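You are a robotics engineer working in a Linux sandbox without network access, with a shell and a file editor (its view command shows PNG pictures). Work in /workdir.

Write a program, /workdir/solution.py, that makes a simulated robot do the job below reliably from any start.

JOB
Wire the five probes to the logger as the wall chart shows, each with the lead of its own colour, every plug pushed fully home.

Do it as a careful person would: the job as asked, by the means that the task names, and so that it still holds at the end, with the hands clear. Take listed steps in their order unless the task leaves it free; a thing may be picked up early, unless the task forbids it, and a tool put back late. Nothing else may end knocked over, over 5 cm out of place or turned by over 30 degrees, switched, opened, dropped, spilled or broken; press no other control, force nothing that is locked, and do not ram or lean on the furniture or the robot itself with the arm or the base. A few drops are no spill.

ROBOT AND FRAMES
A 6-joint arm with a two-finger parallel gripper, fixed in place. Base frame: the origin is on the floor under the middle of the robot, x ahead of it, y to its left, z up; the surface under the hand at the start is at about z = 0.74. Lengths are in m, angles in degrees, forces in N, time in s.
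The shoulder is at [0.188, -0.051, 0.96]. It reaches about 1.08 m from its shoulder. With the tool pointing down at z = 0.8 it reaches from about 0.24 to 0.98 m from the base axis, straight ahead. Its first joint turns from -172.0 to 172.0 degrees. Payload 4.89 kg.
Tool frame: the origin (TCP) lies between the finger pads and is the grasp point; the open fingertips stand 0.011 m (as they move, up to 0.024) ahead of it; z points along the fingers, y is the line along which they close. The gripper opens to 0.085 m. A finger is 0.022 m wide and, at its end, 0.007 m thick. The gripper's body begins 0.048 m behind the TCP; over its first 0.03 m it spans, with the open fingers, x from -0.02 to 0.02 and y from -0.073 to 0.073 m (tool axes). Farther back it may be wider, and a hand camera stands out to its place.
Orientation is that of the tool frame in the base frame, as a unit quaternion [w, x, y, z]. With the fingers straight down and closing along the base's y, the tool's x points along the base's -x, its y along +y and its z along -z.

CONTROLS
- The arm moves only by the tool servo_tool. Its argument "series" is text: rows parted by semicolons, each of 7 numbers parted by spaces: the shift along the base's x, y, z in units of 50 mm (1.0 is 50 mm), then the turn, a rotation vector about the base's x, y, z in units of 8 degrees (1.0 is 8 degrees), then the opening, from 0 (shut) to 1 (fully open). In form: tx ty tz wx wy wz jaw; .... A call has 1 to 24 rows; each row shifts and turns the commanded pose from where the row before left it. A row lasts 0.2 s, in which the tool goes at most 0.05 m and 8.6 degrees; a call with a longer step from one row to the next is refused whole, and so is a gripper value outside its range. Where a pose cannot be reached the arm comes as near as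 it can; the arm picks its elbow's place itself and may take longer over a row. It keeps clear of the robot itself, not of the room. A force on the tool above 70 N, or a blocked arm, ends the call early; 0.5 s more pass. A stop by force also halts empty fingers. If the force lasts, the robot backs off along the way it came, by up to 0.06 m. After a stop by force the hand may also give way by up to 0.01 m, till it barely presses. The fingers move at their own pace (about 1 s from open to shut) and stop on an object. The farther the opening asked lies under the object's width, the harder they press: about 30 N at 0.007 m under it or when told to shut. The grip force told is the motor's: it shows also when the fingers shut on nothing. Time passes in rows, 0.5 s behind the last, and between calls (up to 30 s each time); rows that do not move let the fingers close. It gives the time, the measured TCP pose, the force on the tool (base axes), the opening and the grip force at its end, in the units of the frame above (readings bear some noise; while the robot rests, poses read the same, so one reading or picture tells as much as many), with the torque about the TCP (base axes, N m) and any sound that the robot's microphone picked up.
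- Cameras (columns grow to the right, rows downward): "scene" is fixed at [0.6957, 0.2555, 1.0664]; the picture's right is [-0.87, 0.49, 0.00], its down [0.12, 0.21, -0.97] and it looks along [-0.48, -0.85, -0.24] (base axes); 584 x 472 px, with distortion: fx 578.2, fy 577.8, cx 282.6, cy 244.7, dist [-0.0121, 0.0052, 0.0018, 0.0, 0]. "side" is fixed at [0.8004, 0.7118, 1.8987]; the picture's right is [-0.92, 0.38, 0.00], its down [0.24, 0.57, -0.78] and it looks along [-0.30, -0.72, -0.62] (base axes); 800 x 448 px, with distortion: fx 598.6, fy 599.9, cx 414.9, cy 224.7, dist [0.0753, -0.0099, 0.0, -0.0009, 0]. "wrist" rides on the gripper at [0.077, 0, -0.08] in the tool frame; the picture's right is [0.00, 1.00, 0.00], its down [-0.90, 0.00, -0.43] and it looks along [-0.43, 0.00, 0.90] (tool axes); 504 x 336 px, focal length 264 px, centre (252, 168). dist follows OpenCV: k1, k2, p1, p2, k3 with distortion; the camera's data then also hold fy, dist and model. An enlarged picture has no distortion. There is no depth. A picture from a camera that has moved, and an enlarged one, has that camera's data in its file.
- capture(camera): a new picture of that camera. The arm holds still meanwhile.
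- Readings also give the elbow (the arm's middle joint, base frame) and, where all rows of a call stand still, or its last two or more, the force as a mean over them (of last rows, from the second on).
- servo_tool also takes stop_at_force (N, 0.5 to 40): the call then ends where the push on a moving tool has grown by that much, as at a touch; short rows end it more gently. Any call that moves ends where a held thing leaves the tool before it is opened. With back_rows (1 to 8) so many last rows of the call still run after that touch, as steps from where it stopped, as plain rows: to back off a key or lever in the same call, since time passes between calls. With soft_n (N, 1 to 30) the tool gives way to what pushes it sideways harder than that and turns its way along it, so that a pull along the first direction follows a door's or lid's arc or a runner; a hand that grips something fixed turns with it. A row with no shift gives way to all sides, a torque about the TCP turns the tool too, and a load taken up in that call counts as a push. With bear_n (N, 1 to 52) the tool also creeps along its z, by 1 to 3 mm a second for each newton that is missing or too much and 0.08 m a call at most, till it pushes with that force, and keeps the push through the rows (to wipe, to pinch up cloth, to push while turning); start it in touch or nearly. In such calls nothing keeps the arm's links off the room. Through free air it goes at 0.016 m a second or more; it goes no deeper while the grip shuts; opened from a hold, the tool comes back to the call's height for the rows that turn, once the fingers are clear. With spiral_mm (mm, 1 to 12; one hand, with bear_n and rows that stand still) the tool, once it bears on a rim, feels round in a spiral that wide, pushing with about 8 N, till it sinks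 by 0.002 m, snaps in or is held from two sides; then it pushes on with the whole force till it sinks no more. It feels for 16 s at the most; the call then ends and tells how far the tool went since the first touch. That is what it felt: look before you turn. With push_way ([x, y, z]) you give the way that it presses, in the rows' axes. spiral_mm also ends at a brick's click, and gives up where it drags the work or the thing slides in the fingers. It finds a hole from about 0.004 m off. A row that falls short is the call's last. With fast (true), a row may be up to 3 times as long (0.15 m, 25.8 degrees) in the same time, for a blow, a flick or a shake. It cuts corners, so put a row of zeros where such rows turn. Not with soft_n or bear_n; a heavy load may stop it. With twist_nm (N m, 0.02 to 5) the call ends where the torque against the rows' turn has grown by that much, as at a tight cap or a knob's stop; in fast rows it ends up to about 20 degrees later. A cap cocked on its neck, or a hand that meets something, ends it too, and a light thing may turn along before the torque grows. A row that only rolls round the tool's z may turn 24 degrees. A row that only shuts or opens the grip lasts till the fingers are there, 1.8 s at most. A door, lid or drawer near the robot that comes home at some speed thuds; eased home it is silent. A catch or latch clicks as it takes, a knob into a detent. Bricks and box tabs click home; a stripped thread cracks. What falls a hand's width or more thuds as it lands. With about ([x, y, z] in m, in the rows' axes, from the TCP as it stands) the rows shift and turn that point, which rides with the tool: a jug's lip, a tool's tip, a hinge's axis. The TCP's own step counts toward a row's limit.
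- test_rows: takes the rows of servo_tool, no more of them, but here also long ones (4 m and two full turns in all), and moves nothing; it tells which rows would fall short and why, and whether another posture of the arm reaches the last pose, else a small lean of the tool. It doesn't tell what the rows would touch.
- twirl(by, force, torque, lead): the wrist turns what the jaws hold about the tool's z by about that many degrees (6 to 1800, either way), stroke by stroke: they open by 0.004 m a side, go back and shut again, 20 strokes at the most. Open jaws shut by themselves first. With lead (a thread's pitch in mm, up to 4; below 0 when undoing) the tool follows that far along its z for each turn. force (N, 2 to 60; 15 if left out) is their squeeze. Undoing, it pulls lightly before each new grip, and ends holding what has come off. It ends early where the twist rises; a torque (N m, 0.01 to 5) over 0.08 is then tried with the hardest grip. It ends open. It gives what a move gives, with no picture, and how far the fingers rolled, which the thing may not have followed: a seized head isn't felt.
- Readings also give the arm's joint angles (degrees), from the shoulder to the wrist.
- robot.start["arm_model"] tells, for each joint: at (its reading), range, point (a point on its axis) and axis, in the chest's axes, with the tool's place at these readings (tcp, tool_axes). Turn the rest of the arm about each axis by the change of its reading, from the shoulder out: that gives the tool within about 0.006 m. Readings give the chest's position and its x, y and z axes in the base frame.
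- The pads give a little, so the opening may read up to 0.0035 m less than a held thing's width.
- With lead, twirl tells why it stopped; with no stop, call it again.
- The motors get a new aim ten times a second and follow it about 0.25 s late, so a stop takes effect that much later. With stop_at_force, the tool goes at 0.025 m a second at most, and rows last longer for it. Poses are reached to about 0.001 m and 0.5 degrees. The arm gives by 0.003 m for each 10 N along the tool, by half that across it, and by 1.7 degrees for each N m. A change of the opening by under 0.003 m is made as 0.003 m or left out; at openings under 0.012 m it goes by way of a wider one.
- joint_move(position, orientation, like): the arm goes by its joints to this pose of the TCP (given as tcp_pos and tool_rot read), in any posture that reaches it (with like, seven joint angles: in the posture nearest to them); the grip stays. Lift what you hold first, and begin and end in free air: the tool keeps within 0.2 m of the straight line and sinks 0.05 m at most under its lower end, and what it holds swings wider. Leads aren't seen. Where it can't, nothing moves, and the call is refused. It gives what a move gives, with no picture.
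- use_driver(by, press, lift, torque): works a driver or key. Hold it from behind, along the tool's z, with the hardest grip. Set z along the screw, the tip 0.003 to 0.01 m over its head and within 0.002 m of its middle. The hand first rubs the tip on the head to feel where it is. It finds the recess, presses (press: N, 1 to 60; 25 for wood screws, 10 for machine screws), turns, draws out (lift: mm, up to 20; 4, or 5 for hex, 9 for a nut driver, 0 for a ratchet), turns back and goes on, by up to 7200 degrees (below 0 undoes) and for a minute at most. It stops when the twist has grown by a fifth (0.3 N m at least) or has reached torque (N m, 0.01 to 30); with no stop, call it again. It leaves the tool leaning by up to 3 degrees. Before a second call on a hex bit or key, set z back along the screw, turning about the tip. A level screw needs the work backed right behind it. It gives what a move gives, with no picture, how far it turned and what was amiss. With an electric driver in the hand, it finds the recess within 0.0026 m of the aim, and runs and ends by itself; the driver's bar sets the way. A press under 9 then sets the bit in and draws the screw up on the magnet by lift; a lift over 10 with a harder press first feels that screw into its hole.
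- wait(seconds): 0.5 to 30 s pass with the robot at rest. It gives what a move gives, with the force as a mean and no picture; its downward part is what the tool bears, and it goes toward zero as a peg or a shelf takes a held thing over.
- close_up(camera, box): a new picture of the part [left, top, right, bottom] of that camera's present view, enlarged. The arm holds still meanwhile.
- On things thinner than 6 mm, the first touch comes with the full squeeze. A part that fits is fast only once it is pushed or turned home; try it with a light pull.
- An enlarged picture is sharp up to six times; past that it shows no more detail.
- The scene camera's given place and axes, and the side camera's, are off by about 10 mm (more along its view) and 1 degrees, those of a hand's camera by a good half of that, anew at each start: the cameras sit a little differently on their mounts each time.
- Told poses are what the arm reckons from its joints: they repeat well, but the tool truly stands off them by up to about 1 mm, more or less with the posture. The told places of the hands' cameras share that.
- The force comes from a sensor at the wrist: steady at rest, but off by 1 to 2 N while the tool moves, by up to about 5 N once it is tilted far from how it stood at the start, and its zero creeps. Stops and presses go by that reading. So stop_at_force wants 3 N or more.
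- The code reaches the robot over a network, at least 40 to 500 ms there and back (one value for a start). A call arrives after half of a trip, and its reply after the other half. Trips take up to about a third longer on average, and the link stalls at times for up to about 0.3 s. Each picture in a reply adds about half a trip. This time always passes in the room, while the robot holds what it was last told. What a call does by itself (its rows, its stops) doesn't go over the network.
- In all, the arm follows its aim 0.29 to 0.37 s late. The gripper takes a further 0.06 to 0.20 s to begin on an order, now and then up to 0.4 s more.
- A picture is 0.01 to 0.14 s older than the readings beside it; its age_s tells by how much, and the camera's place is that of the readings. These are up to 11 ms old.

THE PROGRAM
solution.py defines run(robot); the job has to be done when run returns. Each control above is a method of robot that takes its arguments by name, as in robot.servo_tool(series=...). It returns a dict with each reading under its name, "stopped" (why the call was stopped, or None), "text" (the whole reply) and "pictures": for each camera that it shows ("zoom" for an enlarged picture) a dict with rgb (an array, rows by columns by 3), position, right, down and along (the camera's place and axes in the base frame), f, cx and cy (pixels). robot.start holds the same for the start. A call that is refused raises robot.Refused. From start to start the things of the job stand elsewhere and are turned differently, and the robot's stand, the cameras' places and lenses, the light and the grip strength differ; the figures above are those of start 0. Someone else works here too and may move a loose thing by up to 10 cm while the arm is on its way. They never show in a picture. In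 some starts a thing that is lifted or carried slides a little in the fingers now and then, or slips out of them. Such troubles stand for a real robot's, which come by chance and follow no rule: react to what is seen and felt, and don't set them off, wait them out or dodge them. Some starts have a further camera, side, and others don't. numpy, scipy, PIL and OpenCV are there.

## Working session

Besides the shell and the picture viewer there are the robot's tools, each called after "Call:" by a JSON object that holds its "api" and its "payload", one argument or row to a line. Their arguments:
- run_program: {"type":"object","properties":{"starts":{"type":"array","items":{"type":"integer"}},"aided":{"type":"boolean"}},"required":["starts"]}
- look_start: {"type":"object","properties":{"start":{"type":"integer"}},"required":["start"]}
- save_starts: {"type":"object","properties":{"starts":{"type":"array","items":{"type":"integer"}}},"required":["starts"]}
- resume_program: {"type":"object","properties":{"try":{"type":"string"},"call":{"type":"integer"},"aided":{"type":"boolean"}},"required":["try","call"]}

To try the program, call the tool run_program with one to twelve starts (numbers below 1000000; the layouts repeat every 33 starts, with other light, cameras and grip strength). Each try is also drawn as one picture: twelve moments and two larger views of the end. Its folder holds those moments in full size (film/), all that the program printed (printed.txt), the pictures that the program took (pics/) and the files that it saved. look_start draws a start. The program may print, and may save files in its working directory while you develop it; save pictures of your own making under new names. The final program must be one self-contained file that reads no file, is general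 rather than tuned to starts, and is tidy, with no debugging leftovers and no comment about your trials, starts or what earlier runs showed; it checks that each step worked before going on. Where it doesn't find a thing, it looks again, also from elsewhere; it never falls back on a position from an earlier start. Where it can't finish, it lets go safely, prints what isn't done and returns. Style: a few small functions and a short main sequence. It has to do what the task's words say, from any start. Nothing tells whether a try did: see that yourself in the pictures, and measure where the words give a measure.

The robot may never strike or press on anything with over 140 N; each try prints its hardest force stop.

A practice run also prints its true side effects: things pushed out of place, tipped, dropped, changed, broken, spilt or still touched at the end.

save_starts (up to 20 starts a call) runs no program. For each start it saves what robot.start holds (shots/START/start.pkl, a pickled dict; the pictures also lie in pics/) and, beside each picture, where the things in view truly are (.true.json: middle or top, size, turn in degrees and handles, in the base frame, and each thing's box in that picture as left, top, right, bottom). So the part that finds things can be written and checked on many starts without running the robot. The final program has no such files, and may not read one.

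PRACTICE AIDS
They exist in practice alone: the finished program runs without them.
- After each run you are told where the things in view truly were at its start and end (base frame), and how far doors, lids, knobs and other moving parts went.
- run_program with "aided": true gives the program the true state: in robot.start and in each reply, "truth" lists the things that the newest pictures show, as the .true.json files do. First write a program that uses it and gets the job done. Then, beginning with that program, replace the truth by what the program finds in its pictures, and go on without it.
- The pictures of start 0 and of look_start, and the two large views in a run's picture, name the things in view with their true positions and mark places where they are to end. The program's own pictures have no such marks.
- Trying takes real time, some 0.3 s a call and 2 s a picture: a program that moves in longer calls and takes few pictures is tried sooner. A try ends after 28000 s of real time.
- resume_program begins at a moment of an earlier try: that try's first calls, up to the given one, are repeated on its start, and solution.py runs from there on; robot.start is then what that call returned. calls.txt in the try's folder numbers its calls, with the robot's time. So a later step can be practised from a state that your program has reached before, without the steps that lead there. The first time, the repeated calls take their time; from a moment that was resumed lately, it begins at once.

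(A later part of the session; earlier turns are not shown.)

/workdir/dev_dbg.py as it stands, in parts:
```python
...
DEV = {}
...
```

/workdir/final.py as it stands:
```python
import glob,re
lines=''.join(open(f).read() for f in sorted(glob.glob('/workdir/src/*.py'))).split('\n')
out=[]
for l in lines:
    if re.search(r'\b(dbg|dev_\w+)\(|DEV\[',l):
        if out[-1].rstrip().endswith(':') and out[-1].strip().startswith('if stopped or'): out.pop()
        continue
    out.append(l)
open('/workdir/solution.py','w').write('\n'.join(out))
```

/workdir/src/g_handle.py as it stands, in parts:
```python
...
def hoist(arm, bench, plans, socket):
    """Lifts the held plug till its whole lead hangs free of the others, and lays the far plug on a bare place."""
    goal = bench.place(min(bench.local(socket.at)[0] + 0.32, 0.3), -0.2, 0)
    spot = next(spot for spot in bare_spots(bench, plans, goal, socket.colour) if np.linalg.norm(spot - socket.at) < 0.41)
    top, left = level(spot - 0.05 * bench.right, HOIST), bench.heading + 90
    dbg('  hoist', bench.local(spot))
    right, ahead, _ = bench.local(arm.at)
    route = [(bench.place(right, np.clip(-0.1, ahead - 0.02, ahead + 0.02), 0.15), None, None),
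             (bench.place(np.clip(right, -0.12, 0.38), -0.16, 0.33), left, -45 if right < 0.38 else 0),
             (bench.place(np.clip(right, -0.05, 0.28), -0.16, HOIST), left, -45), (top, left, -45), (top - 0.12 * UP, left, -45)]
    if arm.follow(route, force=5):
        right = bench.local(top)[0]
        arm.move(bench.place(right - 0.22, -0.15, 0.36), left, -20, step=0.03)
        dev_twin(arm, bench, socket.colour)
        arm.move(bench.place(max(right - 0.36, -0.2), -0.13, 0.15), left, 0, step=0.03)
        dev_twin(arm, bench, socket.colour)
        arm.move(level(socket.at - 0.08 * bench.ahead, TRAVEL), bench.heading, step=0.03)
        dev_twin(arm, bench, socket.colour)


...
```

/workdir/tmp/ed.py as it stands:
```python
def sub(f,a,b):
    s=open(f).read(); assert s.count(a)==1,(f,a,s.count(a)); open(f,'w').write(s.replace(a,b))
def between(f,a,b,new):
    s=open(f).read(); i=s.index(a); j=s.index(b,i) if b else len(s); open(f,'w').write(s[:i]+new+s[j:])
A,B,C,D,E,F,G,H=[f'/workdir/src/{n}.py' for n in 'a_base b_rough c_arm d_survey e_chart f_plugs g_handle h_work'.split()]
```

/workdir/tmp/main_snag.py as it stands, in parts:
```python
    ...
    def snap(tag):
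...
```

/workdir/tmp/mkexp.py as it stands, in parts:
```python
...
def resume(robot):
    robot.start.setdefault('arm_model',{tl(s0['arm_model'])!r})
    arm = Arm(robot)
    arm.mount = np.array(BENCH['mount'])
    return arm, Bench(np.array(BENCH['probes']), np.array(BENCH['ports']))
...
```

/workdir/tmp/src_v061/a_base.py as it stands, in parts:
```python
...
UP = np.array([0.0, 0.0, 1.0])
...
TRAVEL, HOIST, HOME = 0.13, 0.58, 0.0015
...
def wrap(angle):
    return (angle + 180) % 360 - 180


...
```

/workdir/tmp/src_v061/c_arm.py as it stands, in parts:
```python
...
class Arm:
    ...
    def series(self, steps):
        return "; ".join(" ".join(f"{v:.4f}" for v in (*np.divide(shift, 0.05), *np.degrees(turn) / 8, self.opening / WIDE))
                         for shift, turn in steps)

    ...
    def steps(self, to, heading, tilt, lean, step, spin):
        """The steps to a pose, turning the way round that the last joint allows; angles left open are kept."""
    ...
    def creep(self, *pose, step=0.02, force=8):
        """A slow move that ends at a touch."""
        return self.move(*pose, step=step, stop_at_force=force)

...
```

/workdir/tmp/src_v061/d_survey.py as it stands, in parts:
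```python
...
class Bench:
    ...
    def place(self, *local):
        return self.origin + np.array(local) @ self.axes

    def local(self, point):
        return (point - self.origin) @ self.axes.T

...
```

```bash
cd /workdir && python3 tmp/show.py runs/062_start206 8 10 | cut -c1-1800; grep -n "" runs/062_start206/dbg.txt | sed -n '/move 614/,/move 767/p' | cut -c1-220
```

```text
8 SCAN 627 [b(0.289 -0.167 -86 s0.84), g(0.509 -0.258 158 s0.90), g(0.491 -0.201 157 s0.88)] | PICK b(0.289 -0.167 -86 s0.84) 0 | closer [b(0.287 -0.165 -85 s0.97)] | down 1.0 0.5 False | grip 643 0.013 [0. 0. -1.] -0.8 | spiral 2 [-0.0 4.3 1.9] sank None | spiral 9 [0.0 7.8 0.3] sank None | push True -11.1 [-0.8 -39.6 4.6] 1.1
9 SCAN 706 [g(0.509 -0.259 157 s0.90), g(0.491 -0.201 157 s0.87)] | PICK g(0.509 -0.259 157 s0.90) 10 | closer [g(0.510 -0.256 156 s0.94)] | down 0.3 0.6 False | grip 724 0.0133 [-1.2 -0.5 -1.5] 0.1 | hoist [0.3 -0.2 0.] | !move 737 None [-0.079 -0.023 -0.100] [-1. -0.4 -1.3] | !move 738 None [-0.150 -0.094 -0.350] [-1.1 -0.3 -1.5] | !move 739 None [-0.143 -0.143 -0.350] [-1.2 -0.2 -1.3] | !move 740 None [-0.143 -0.143 -0.230] [-0.8 -0.3 -1.4] | !move 741 None [-0.334 -0.263 -0.130] [-1.2 -0.5 -1.5] | spiral 2 [0.0 10.2 3.1] sank None | push True -12.9 [0.2 -4.4 1.] 7.1
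10 SCAN 780 [g(0.332 -0.172 -88 s0.86)] | PICK g(0.332 -0.172 -88 s0.86) 0 | closer [g(0.332 -0.170 -86 s0.96)] | down 0.2 0.6 False | grip 795 0.013 [-0.6 -0.4 -1.2] 0.2 | spiral 2 [-0.0 10.8 2.6] sank None | push True -9.1 [0.5 -1.8 0.2] -2.7 | down 0.8 0.6 False | grip 844 0.0072 [-1.1 -0.2 -1.4] -0.3 | push False -36.7 [0.1 -3.3 1.2] -2.1
OK
outs 20 0.4 1.8 0.84 ['out port 4 1.4 1.41', 'out port 1 1.8 1.01', 'out port 1 1.4 0.97']
All ten plugs are home.
69:   !move 614 stopped in row 18: the force on the tool changed by as much as was ask [-0.01    0.0098 -0.0013] [-0.9  0.9  1.5]
70:  push True -10.2 [ 0.0043 -1.2728  1.5   ] -3.0
71:SCAN 627 ['b(0.289 -0.167 -86 s0.84)', 'g(0.509 -0.258 158 s0.90)', 'g(0.491 -0.201 157 s0.88)']
72:PICK b(0.289 -0.167 -86 s0.84) 0 
73:  closer ['b(0.287 -0.165 -85 s0.97)']
74:  down 1.0 0.5 False
75:  grip 643 0.013 [ 0.  0. -1.] -0.8 
76:  spiral 2 [-0.0153  4.3083  1.9205]  it sank and bears again, or is held from t None
77:  spiral 9 [0.0112 7.8754 0.309 ]  it sank and bears again, or is held from t None
78:   !move 686 None [-0.0094  0.0091 -0.0001] [-27.3  28.7   4.6]
79:  push True -11.1 [ -0.8551 -39.6011   4.6   ] 1.1
80:SCAN 706 ['g(0.509 -0.259 157 s0.90)', 'g(0.491 -0.201 157 s0.87)']
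81:PICK g(0.509 -0.259 157 s0.90) 10 
82:  closer ['g(0.510 -0.256 156 s0.94)']
83:  down 0.3 0.6 False
84:  grip 724 0.0133 [-1.2 -0.5 -1.5] 0.1 
85:  hoist [ 0.3 -0.2  0. ]
86:   !move 737 None [-0.0792 -0.0239 -0.1005] [-1.  -0.4 -1.3]
87:   !move 738 None [-0.1502 -0.0944 -0.3505] [-1.1 -0.3 -1.5]
88:   !move 739 None [-0.1432 -0.1439 -0.3505] [-1.2 -0.2 -1.3]
89:   !move 740 None [-0.1432 -0.1439 -0.2305] [-0.8 -0.3 -1.4]
90:   !move 741 None [-0.3345 -0.2634 -0.1305] [-1.2 -0.5 -1.5]
91:  spiral 2 [ 0.0518 10.253   3.1686]  it sank and bears again, or is held from t None
92:   !move 767 stopped in row 18: the force on the tool changed by as much as was ask [-0.0102  0.0105 -0.0012] [-3.3  3.   1. ]
```

View /workdir/runs/062_start206/film.png

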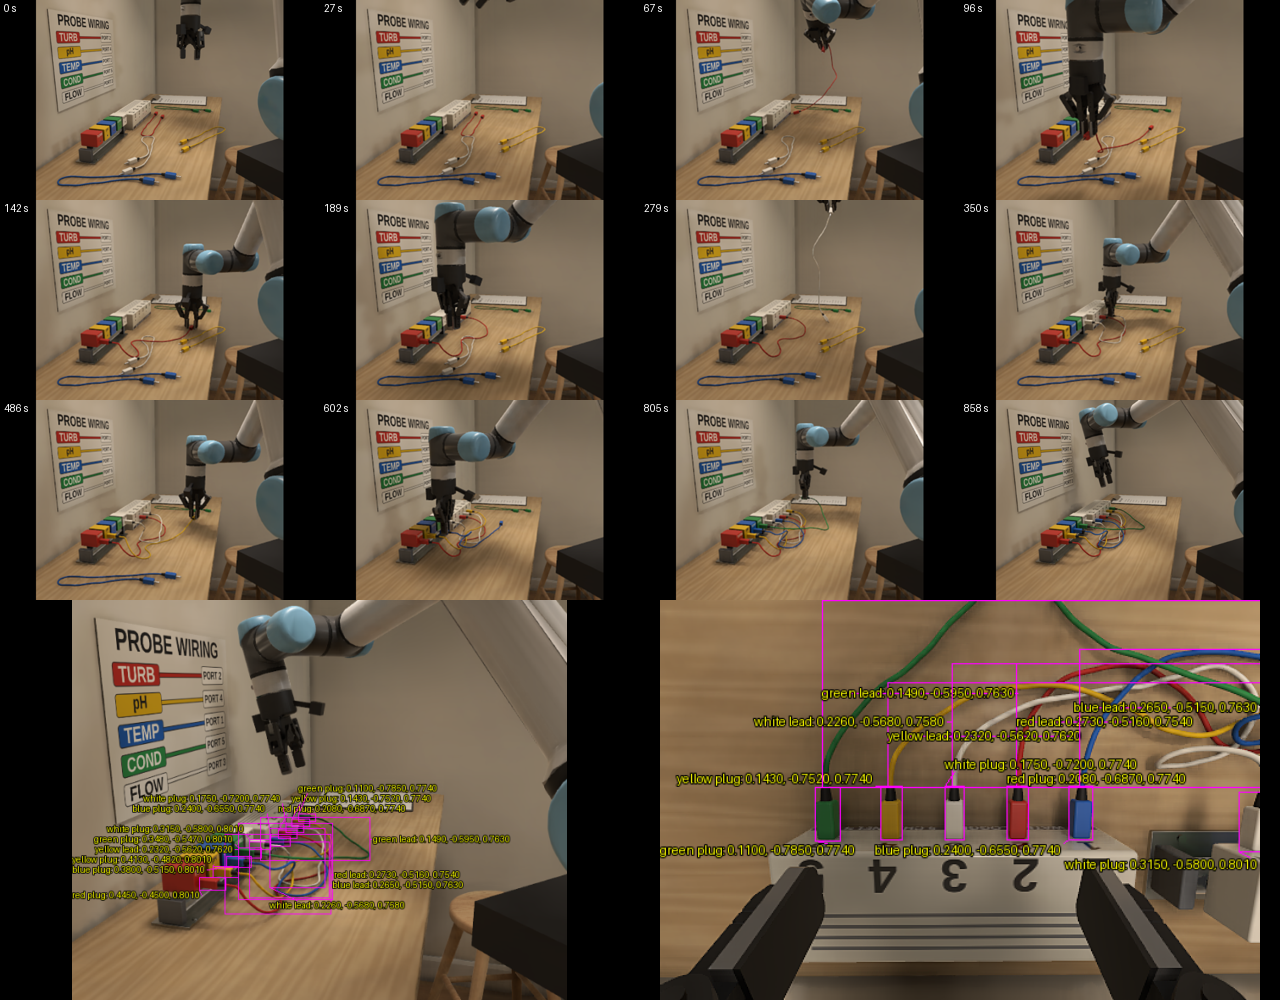

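```bash
cd /workdir && grep -n -E "^ *[0-9]+.* 7(2[4-9]|3[0-9]|4[0-9])\." runs/062_start206/calls.txt | cut -c1-420 | head -20; sed -n 1,3p runs/062_start206/calls.txt | cut -c1-300; cat tmp/mkexp.py
```

```text
338:338 724.4 s servo_tool
339:339 730.3 s servo_tool
340:340 735.5 s servo_tool
341:341 736.6 s servo_tool
342:342 737.7 s servo_tool
343:343 738.9 s servo_tool
344:344 740.0 s servo_tool
345:345 741.1 s servo_tool
346:346 746.4 s servo_tool
347:347 749.9 s servo_tool
1 1.3 s servo_tool
2 4.2 s servo_tool
3 4.6 s capture
import sys,pickle,glob,re,numpy as np
run,main=sys.argv[1],sys.argv[2]
b=pickle.load(open(f'/workdir/runs/{run}/bench.pkl','rb'))
start=int(run.split('start')[1])
s0=pickle.load(open(f'/workdir/shots/{start%33}/start.pkl','rb'))
src=''.join(open(f).read() for f in sorted(glob.glob('/workdir/src/*.py')))+open('/workdir/dev_dbg.py').read()
tl=lambda d:{k:np.asarray(v).tolist() for k,v in d.items()}
src+=f"""
BENCH={tl(b)!r}
def resume(robot):
    robot.start.setdefault('arm_model',{tl(s0['arm_model'])!r})
    arm = Arm(robot)
    arm.mount = np.array(BENCH['mount'])
    return arm, Bench(np.array(BENCH['probes']), np.array(BENCH['ports']))
"""+open(main).read()
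open('/workdir/solution.py','w').write(src)
```

```bash
cd /workdir && cat > tmp/exp206.py <<'E'

def run(robot):
    arm, bench = resume(robot)
    arm.opening = 0
    print(arm.joints, bench.local(arm.at), wrap(arm.heading - bench.heading), arm.tilt)
    left = bench.heading + 90
    for name, to, h, t in (('wp2', bench.place(0.38, -0.16, 0.33), left, 0), ('wp2 keep', bench.place(0.38, -0.16, 0.33), None, None),
                           ('wp2 low', bench.place(0.38, -0.16, 0.2), left, 0), ('wp2 -45', bench.place(0.3, -0.16, 0.33), left, -45)):
        print(name, robot.test_rows(series=arm.series(arm.steps(to, h, t, 0, 0.02, 7.5)[:24]))['text'][:700])
    arm.creep(bench.place(0.38, -0.16, 0.33), left, 0, force=5)
    print(arm.reply['text'][:1200])
    print(arm.joints, bench.local(arm.at), wrap(arm.heading - bench.heading), arm.tilt)
E
python3 tmp/mkexp.py 062_start206 tmp/exp206.py
```

```text
(no output)
```

Call:
{"api": "resume_program", "payload": {
  "try": "062_start206",
  "call": 339
}}

```text
start 206: the program ran to its end; ended at 738 s after 6 calls; force stops 0; side effects: green lead a is still touched; picture: runs/063_start206/film.png
truly, at the start (base frame, m): red lead middle [0.184, -0.652, 0.743]; red plug middle [0.086, -0.788, 0.746], turned -141.0 degrees; red plug middle [0.087, -0.728, 0.746], turned -128.0 degrees; yellow lead middle [0.056, -0.455, 0.742]; yellow plug middle [0.207, -0.386, 0.746], turned -43.0 degrees; yellow plug middle [0.177, -0.438, 0.746], turned -50.0 degrees; blue lead middle [0.479, -0.35, 0.743]; blue plug middle [0.33, -0.273, 0.746], turned 145.0 degrees; blue plug middle [0.39, -0.278, 0.746], turned 115.0 degrees; green lead middle [-0.051, -0.83, 0.743]; green plug middle [-0.155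, -0.698, 0.746], turned 125.0 degrees; green plug middle [-0.101, -0.726, 0.746], turned 83.0 degrees; white lead middle [0.302, -0.459, 0.743]; white plug middle [0.42, -0.349, 0.746], turned 30.0 degrees; white plug middle [0.384, -0.397, 0.746], turned -37.0 degrees
truly, at the end (base frame, m): red lead middle [0.273, -0.516, 0.754]; red plug middle [0.208, -0.687, 0.774], turned 20.0 degrees; red plug middle [0.445, -0.45, 0.801], turned -52.0 degrees; yellow lead middle [0.232, -0.562, 0.762]; yellow plug middle [0.143, -0.752, 0.774], turned -1.0 degrees; yellow plug middle [0.413, -0.482, 0.801], turned 37.0 degrees; blue lead middle [0.265, -0.515, 0.763]; blue plug middle [0.24, -0.655, 0.773], turned 131.0 degrees; blue plug middle [0.38, -0.515, 0.801], turned 49.0 degrees; green lead middle [-0.036, -0.609, 0.811]; green plug middle [-0.077, -0.707, 0.947], turned 61.0 degrees; green plug middle [-0.117, -0.723, 0.746], turned -17.0 degrees; white lead middle [0.226, -0.568, 0.758]; white plug middle [0.175, -0.72, 0.774], turned -141.0 degrees; white plug middle [0.315, -0.58, 0.801], turned 37.0 degrees; clipboard middle [-0.177, -0.983, 0.749], turned -131.0 degrees
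[-113.4, 44.7, 0.0, 63.3, 100.5, 97.0, 136.6] [ 0.5123 -0.2298  0.1499] 155.62790387512769 10.190954204146323
wp2 would fall short: row 19, 20, 21, 22, 23, 24 (row 19: the arm would meet the robot's body; short by 0.006 m and 7.0 degrees; no clear posture reaches the last pose from here; it does with the tool turned by [-4.0, 14.0, -1.0] degrees about the base axes)
wp2 keep every row is in reach
wp2 low every row is in reach
wp2 -45 would fall short: row 7, 8, 9, 10, 11, 12, 13, 14, 15 (row 7: the arm would meet the robot's body; short by 0.004 m and 5.0 degrees; another posture of the arm reaches the last pose)
time_s: 737.6
tcp_pos: [-0.0733, -0.7006, 0.9699]
tool_rot: [0.024, 0.86, 0.508, -0.043]
wrist_force: [-0.9, -0.2, -1.7]
moment: [-0.01, -0.11, 0.0]
grip_width: 0.0133
gripper_force: 39.6
joint angles: [-111.3, 29.3, 0.0, 80.0, 114.9, 90.9, 7.6]
elbow: [-0.0092, -0.1958, 1.331]
out of reach, approached as far as the arm can: row 1 (row 1: the arm would meet the robot's body; short by 0.006 m and 7.0 degrees)
joints allow a turn about the tool's z of: [160.0, -180.0]
chest position: [0.0001, -0.0, 0.96]
chest axes: [[1.0, 0.0, 0.0], [0.0, 1.0, 0.0], [0.0, 0.0, 1.0]]
[-111.3, 29.3, 0.0, 80.0, 114.9, 90.9, 7.6] [ 0.4533 -0.1988  0.2299] -73.67122456484488 5.643331125400039
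```

```bash
cd /workdir && python3 - <<'E'
exec(open('tmp/ed.py').read())
sub(G,'''    route = [(bench.place(right, np.clip(-0.1, ahead - 0.02, ahead + 0.02), 0.15), None, None),
             (bench.place(np.clip(right, -0.12, 0.38), -0.16, 0.33), left, -45 if right < 0.38 else 0),''','''    height, tilt = (0.33, -45) if right < 0.38 else (0.17, 0)
    route = [(bench.place(right, np.clip(-0.1, ahead - 0.02, ahead + 0.02), 0.15), None, None),
             (bench.place(np.clip(right, -0.12, 0.38), -0.16, height), left, tilt),''')
E
cat > tmp/exp206.py <<'E'

def run(robot):
    arm, bench = resume(robot)
    arm.opening = 0
    DEV.update(bench=bench, colour='green')
    print(arm.joints, bench.local(arm.at), wrap(arm.heading - bench.heading), arm.tilt)
    left = bench.heading + 90
    top = bench.place(0.25, -0.2, HOIST)
    for pose in [(bench.place(0.38, -0.16, 0.17), left, 0), (bench.place(0.28, -0.16, HOIST), left, -45), (top, left, -45), (top - 0.12 * UP, left, -45)]:
        ok = arm.creep(*pose, force=5)
        print(ok, arm.reply['stopped'], arm.joints, bench.local(arm.at), wrap(arm.heading - bench.heading), arm.tilt, arm.force)
E
python3 tmp/mkexp.py 062_start206 tmp/exp206.py; grep -h -B3 -A6 'hoist' runs/061_start117/dbg.txt | grep -B4 -A3 'move.*None' | cut -c1-160
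```

```text
  closer ['g(0.460 -0.267 -171 s0.89)']
  down 0.8 0.7 False
  grip 552 0.0133 [-0.1  0.4  1.1] -0.7 
  hoist [ 0.3 -0.2  0. ]
   !move 561 None [-0.0992 -0.0005 -0.1613] [0.5 0.3 0.4]
   !move 568 None [-0.124  -0.0512 -0.299 ] [ 2.8 -0.3 -0.7]
  spiral 3 [-0.2659 14.0451 -0.5967]  it sank and bears again, or is held from t None
   !move 616 stopped in row 15: the force on the tool changed by as much as was ask [-0.0143  0.0147  0.0005] [-1.2  3.5  2.2]
  push True -17.9 [-1.6272 -3.323   2.2   ] 19.9
```

Call:
{"api": "resume_program", "payload": {
  "try": "062_start206",
  "call": 339
}}

```text
start 206: the program ran to its end; ended at 767 s after 5 calls; force stops 0; side effects: green lead a is still touched; picture: runs/064_start206/film.png
truly, at the start (base frame, m): red lead middle [0.184, -0.652, 0.743]; red plug middle [0.086, -0.788, 0.746], turned -141.0 degrees; red plug middle [0.087, -0.728, 0.746], turned -128.0 degrees; yellow lead middle [0.056, -0.455, 0.742]; yellow plug middle [0.207, -0.386, 0.746], turned -43.0 degrees; yellow plug middle [0.177, -0.438, 0.746], turned -50.0 degrees; blue lead middle [0.479, -0.35, 0.743]; blue plug middle [0.33, -0.273, 0.746], turned 145.0 degrees; blue plug middle [0.39, -0.278, 0.746], turned 115.0 degrees; green lead middle [-0.051, -0.83, 0.743]; green plug middle [-0.155, -0.698, 0.746], turned 125.0 degrees; green plug middle [-0.101, -0.726, 0.746], turned 83.0 degrees; white lead middle [0.302, -0.459, 0.743]; white plug middle [0.42, -0.349, 0.746], turned 30.0 degrees; white plug middle [0.384, -0.397, 0.746], turned -37.0 degrees
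truly, at the end (base frame, m): red lead middle [0.273, -0.516, 0.754]; red plug middle [0.208, -0.687, 0.774], turned 20.0 degrees; red plug middle [0.445, -0.45, 0.801], turned -52.0 degrees; yellow lead middle [0.232, -0.562, 0.762]; yellow plug middle [0.143, -0.752, 0.774], turned -1.0 degrees; yellow plug middle [0.413, -0.482, 0.801], turned 37.0 degrees; blue lead middle [0.265, -0.515, 0.763]; blue plug middle [0.24, -0.655, 0.773], turned 131.0 degrees; blue plug middle [0.38, -0.515, 0.801], turned 49.0 degrees; green lead middle [0.006, -0.603, 1.011]; green plug middle [0.06, -0.566, 1.18], turned -135.0 degrees; green plug middle [0.018, -0.618, 0.765], turned 33.0 degrees; white lead middle [0.226, -0.568, 0.758]; white plug middle [0.175, -0.72, 0.774], turned -141.0 degrees; white plug middle [0.315, -0.58, 0.801], turned 37.0 degrees
[-113.4, 44.7, 0.0, 63.3, 100.5, 97.0, 136.6] [ 0.5123 -0.2298  0.1499] 155.62790387512769 10.190954204146323
True None [-105.9, 30.2, 0.0, 86.2, 116.4, 90.0, -150.5] [ 0.379  -0.1598  0.1706] 89.8618965608066 0.04354373899678876 [-0.5  0.1 -2. ]
True None [-89.6, 2.0, 0.0, 80.9, 117.9, 120.3, -144.0] [ 0.28   -0.1607  0.5791] 89.87785817450015 -44.91173262539456 [-3.3  2.1 -1.4]
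True None [-90.1, -4.6, 0.0, 87.4, 117.9, 120.3, -144.8] [ 0.2493 -0.1996  0.5801] 90.0397086354451 -45.07450165503053 [-2.2  1.6 -1.5]
True None [-90.4, -4.4, 0.0, 104.8, 135.8, 119.8, -144.8] [ 0.2502 -0.2002  0.46  ] 89.9587831452439 -44.992657596138315 [-2.6  1.3 -1.3]
```

```bash
cd /workdir && python3 - <<'E'
exec(open('tmp/ed.py').read())
between(A,'"""Wire the five','import itertools','''"""Wire the five probes to the logger as the wall chart shows.

The wrist camera measures the ten sockets and reads the chart. Lead by lead, the arm then lifts the lead free
of the others and pushes its plugs in, by feel, till they snap. At the end it looks whether every plug is home.
"""
''')
between(A,'UP = np.array','class Failure','''UP = np.array([0.0, 0.0, 1.0])
TABLE = 0.74
CYCLES = 50

# The sockets' spacing and heights, and the free part of the table as seen from the middle probe.
PITCH, PROBE_HOLE, PORT_HOLE = 0.046, 0.061, 0.034
WALL, FRONT, LEFT, RIGHT = 0.14, -0.31, -0.33, 0.6

# A lead's sizes, and the openings that a good grip on each of its parts can have.
BODY, LENGTH, PIN, BOOT, CABLE = 0.013, 0.028, 0.014, 0.007, 0.004
GRIPS = {BODY: (0.012, 0.0192), BOOT: (0.004, 0.0145), CABLE: (0.001, 0.0192)}

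# Heights for travelling and for hanging a lead free, and how far a plug that is home may seem to stand out.
TRAVEL, HOIST, HOME = 0.13, 0.58, 0.0015

# The hand; its outline is given as (height over the fingertips, half width, reach beyond the opening).
FINGERTIP, OPENING, WIDE, WRIST_OFFSET = 0.0235, 0.024, 0.085, 0.127
HAND = [(0, 0.011, 0.007), (0.018, 0.011, 0.01), (0.035, 0.011, 0.014), (0.043, 0.02, 0.028), (0.055, 0.02, 0.036),
        (0.07, 0.02, 0.043), (0.08, 0.02, 0.049), (0.09, 0.02, 0.054)]
CAMERA, CAMERA_TILT = np.array([0.077, 0, -0.08]), 25.5
STILL = (np.zeros(3), np.zeros(3))

# Colours as (log red/green, log blue/green): as they are, and as they differ from the table's wood.
COLOURS = ("red", "yellow", "blue", "green", "white")
CHROMA = {"red": (1.25, -0.2), "yellow": (0.3, -1.45), "blue": (-0.6, 0.55), "green": (-0.7, -0.6)}
ON_WOOD = {"red": (0.45, 0.15), "yellow": (0.03, -0.43), "blue": (-0.45, 0.68), "green": (-0.55, -0.12), "white": (-0.14, 0.2)}

# The chart's digits as pen strokes (x, y, x, y, ...).
DIGITS = {1: (0, 2, 5, 0, 5, 10, 0, 10, 10, 10),
          2: (0, 2, 3, 0, 7, 0, 10, 2, 9, 4, 2, 7, 0, 10, 10, 10),
          3: (0, 2, 3, 0, 7, 0, 9, 2, 8, 4, 4, 5, 8, 5, 10, 8, 7, 10, 3, 10, 0, 8),
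          4: (7, 10, 7, 0, 6, 0, 0, 7, 0, 8, 10, 8),
          5: (9, 0, 1, 0, 1, 5, 6, 4, 10, 6, 9, 9, 5, 10, 0, 8)}


''')
E
python3 final.py && python3 -c "import solution" && grep -n -i -E "dbg|dev_|DEV|truth|pickle|open\(|start [0-9]|trial|#" solution.py; sed -n '/^class Arm/,/def rise/p' solution.py | tail -32; sed -n '/^def hoist/,/^def insert/p' solution.py; tail -32 solution.py
```

```text
19:# The sockets' spacing and heights, and the free part of the table as seen from the middle probe.
23:# A lead's sizes, and the openings that a good grip on each of its parts can have.
27:# Heights for travelling and for hanging a lead free, and how far a plug that is home may seem to stand out.
30:# The hand; its outline is given as (height over the fingertips, half width, reach beyond the opening).
37:# Colours as (log red/green, log blue/green): as they are, and as they differ from the table's wood.
42:# The chart's digits as pen strokes (x, y, x, y, ...).
413:        """The least distance from the points to the devices, the wall and the plugs that are in."""
421:        """Whether a device or a plug that is in stands between the eye and a point."""
690:    """Brings the held plug round the devices to a place before its socket; False if it snags or slips out."""
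868:    """A half-wired lead comes first, then those that lie before the devices; one that resists waits for the others."""
    def unwound(self, at, heading, limit=180):
        """A heading as the last joint counts it at that place, kept within the joint's limit."""
        return self.base_angle(at) - np.clip(wrap(self.base_angle(at) - heading), -limit, limit)

    def steps(self, to, heading, tilt, lean, step, spin):
        """The steps to a pose, turning the way round that the last joint allows; angles left open are kept."""
        turn = 0 if heading is None else wrap(heading - self.heading)
        roll = self.joints[-1] + wrap(self.base_angle(to) - self.base_angle(self.at)) - turn
        turn += roll - np.clip(roll, -174, 174) if heading is None else 360 * round(roll / 360)
        swing = np.array([turn, 0, 0] if tilt is None else [turn, tilt - self.tilt, lean - self.lean])
        count = int(np.ceil(max(np.linalg.norm(to - self.at) / step, np.linalg.norm(swing) / spin, 1)))
        poses = [attitude(*(self.heading, self.tilt, self.lean) + swing * part) for part in np.linspace(0, 1, count + 1)]
        return [((to - self.at) / count, Rotation.from_matrix(b @ a.T).as_rotvec()) for a, b in zip(poses, poses[1:])]

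    def move(self, to, heading=None, tilt=None, lean=0, step=0.04, **options):
        """Moves to a pose and tells whether it got there."""
        stopped = self.rows(self.steps(to, heading, tilt, lean, step, 7.5), **options)
        return not stopped and np.linalg.norm(to - self.at) < 0.005

    def creep(self, *pose, step=0.02, force=8):
        """A slow move that ends at a touch."""
        return self.move(*pose, step=step, stop_at_force=force)

    def follow(self, route, force):
        """Creeps from pose to pose with a held thing; False once that snags or slips out."""
        for pose in route:
            self.creep(*pose, force=force)
            if self.reply["stopped"] or not self.holds():
                return False
        return True

    def rise(self):
def hoist(arm, bench, plans, socket):
    """Lifts the held plug till its whole lead hangs free of the others, and lays the far plug on a bare place."""
    goal = bench.place(min(bench.local(socket.at)[0] + 0.32, 0.3), -0.2, 0)
    spot = next(spot for spot in bare_spots(bench, plans, goal, socket.colour) if np.linalg.norm(spot - socket.at) < 0.41)
    top, left = level(spot - 0.05 * bench.right, HOIST), bench.heading + 90
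    right, ahead, _ = bench.local(arm.at)
    height, tilt = (0.33, -45) if right < 0.38 else (0.17, 0)
    route = [(bench.place(right, np.clip(-0.1, ahead - 0.02, ahead + 0.02), 0.15), None, None),
             (bench.place(np.clip(right, -0.12, 0.38), -0.16, height), left, tilt),
             (bench.place(np.clip(right, -0.05, 0.28), -0.16, HOIST), left, -45), (top, left, -45), (top - 0.12 * UP, left, -45)]
    if arm.follow(route, force=5):
        right = bench.local(top)[0]
        arm.move(bench.place(right - 0.22, -0.15, 0.36), left, -20, step=0.03)
        arm.move(bench.place(max(right - 0.36, -0.2), -0.13, 0.15), left, 0, step=0.03)
        arm.move(level(socket.at - 0.08 * bench.ahead, TRAVEL), bench.heading, step=0.03)


def carry(arm, bench, grasp, before):
    """Brings the held plug round the devices to a place before its socket; False if it snags or slips out."""
    above = level(before - 0.035 * bench.ahead, 0.11)
    route = [(above, bench.heading, grasp.tilt), (before, bench.heading, grasp.tilt)]
    if arm.at[2] < TABLE + 0.1:
        right, ahead = bench.local(0.85 * arm.at + 0.15 * above)[0], bench.local(arm.at)[1]
        route = [(arm.at + 0.03 * UP, None, None), (bench.place(right, min(ahead, -0.09), 0.11), None, None)] + route
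    return arm.follow(route, force=6) and np.linalg.norm(arm.at - before) < 0.005


def push(arm, bench):
    """Pushes the held plug on, takes the load off again and tells whether it snapped in."""
    arm.creep(arm.at + 0.026 * bench.ahead, step=0.0015, force=40)
    snapped = "snap" in arm.reply.get("heard", "")
    for _ in range(6):
        if arm.force @ bench.ahead < -6:
            arm.move(arm.at - 0.003 * bench.ahead)
    return snapped


def reseat(arm, bench, socket, out):
    """Grips a plug in its socket by the boot and pushes on its shoulders; False if there is none."""
    boot = Piece(socket.colour, BOOT, socket.at - (LENGTH + max(out, 0) + 0.009) * bench.ahead, bench.heading)
    if not take(arm, grasp_of(arm, boot)):
        return False
    push(arm, bench)
    let_go(arm)
    return True


def unplug(arm, bench, socket, out=0.0):
    """Draws a plug out of its socket and straight back; gives the grasp, or None."""
    grasp = grasp_of(arm, Piece(socket.colour, BODY, socket.at - (LENGTH / 2 + out) * bench.ahead, bench.heading))
    if not take(arm, grasp):
        return None
    drawn = arm.creep(arm.at - 0.035 * bench.ahead, step=0.003, force=40) and arm.holds()
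    if not drawn:
        let_go(arm)
        return None
    socket.filled = False
    arm.creep(arm.at - 0.12 * bench.ahead, force=4)
    return grasp


def feel_in(arm, bench, socket, tip, tilt):
    """Feels for the hole with a tip given in the tool's frame and pushes, at other slopes if the pin binds; False if it stays out."""
    def tip_offset():
        return bench.axes @ (arm.at + arm.axes @ tip - socket.at)

    entered = False
    for slope in (2, 9, -4, -8, 15):
        arm.settle(socket.at - 0.004 * bench.ahead - attitude(bench.heading, tilt + slope) @ tip, bench.heading, tilt + slope)
        felt = arm.rows([STILL] * 3, bear_n=12, spiral_mm=6, push_way=bench.ahead.tolist()) or ""
        _, depth, high = tip_offset()
        if "sank" in felt and depth > PIN / 2 and abs(high) < 0.0045 and arm.holds():
            socket.filled = push(arm, bench)
            if socket.filled or tip_offset()[1] > PIN:
                return True
        arm.creep(arm.at - (max(tip_offset()[1], 0) + 0.008) * bench.ahead, step=0.005, force=20)
        if depth > 0.002:
            entered, tip = True, tip - arm.axes.T @ (high * UP)
        if not (entered and arm.holds()):
            break
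    arm.creep(arm.at - 0.02 * bench.ahead)
    return False


def insert(arm, bench, grasp, socket):
            continue
        doubtful = inspect(arm, bench)
        worst = min(doubtful, key=lambda socket: socket.mended, default=None)
        if not worst or worst.mended == 5:
            return list(doubtful)
        mend(arm, bench, worst, doubtful[worst])
    return [socket for lead in leads for socket in lead.empty()] + list(inspect(arm, bench))


def give_up(arm):
    """Lowers what the hand holds till it touches, lets go and takes the hand up."""
    if arm.opening == 0 and arm.width > CABLE / 4:
        arm.creep(level(arm.at, 0.03), None, 0, force=5)
        let_go(arm)
    arm.rise()


def run(robot):
    arm, leads = Arm(robot), []
    try:
        arm.unfold()
        bench = survey(arm)
        leads = [Lead(colour, bench, port) for colour, port in read_chart(arm, bench).items()]
        bench.sockets = [socket for lead in leads for socket in lead.sockets]
        undone = wire_all(arm, bench, leads)
    except (Failure, robot.Refused) as trouble:
        print(f"Stopped: {trouble}")
        give_up(arm)
        undone = [socket for lead in leads for socket in lead.empty()]
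        print("Not done: " + (", ".join(socket.name for socket in undone) or "the wiring and its check"))
        return
    print("Not done: " + ", ".join(socket.name for socket in undone) if undone else "All ten plugs are home.")
```

```bash
cd /workdir && cp solution.py tmp/final_v065.py
```

```text
(no output)
```

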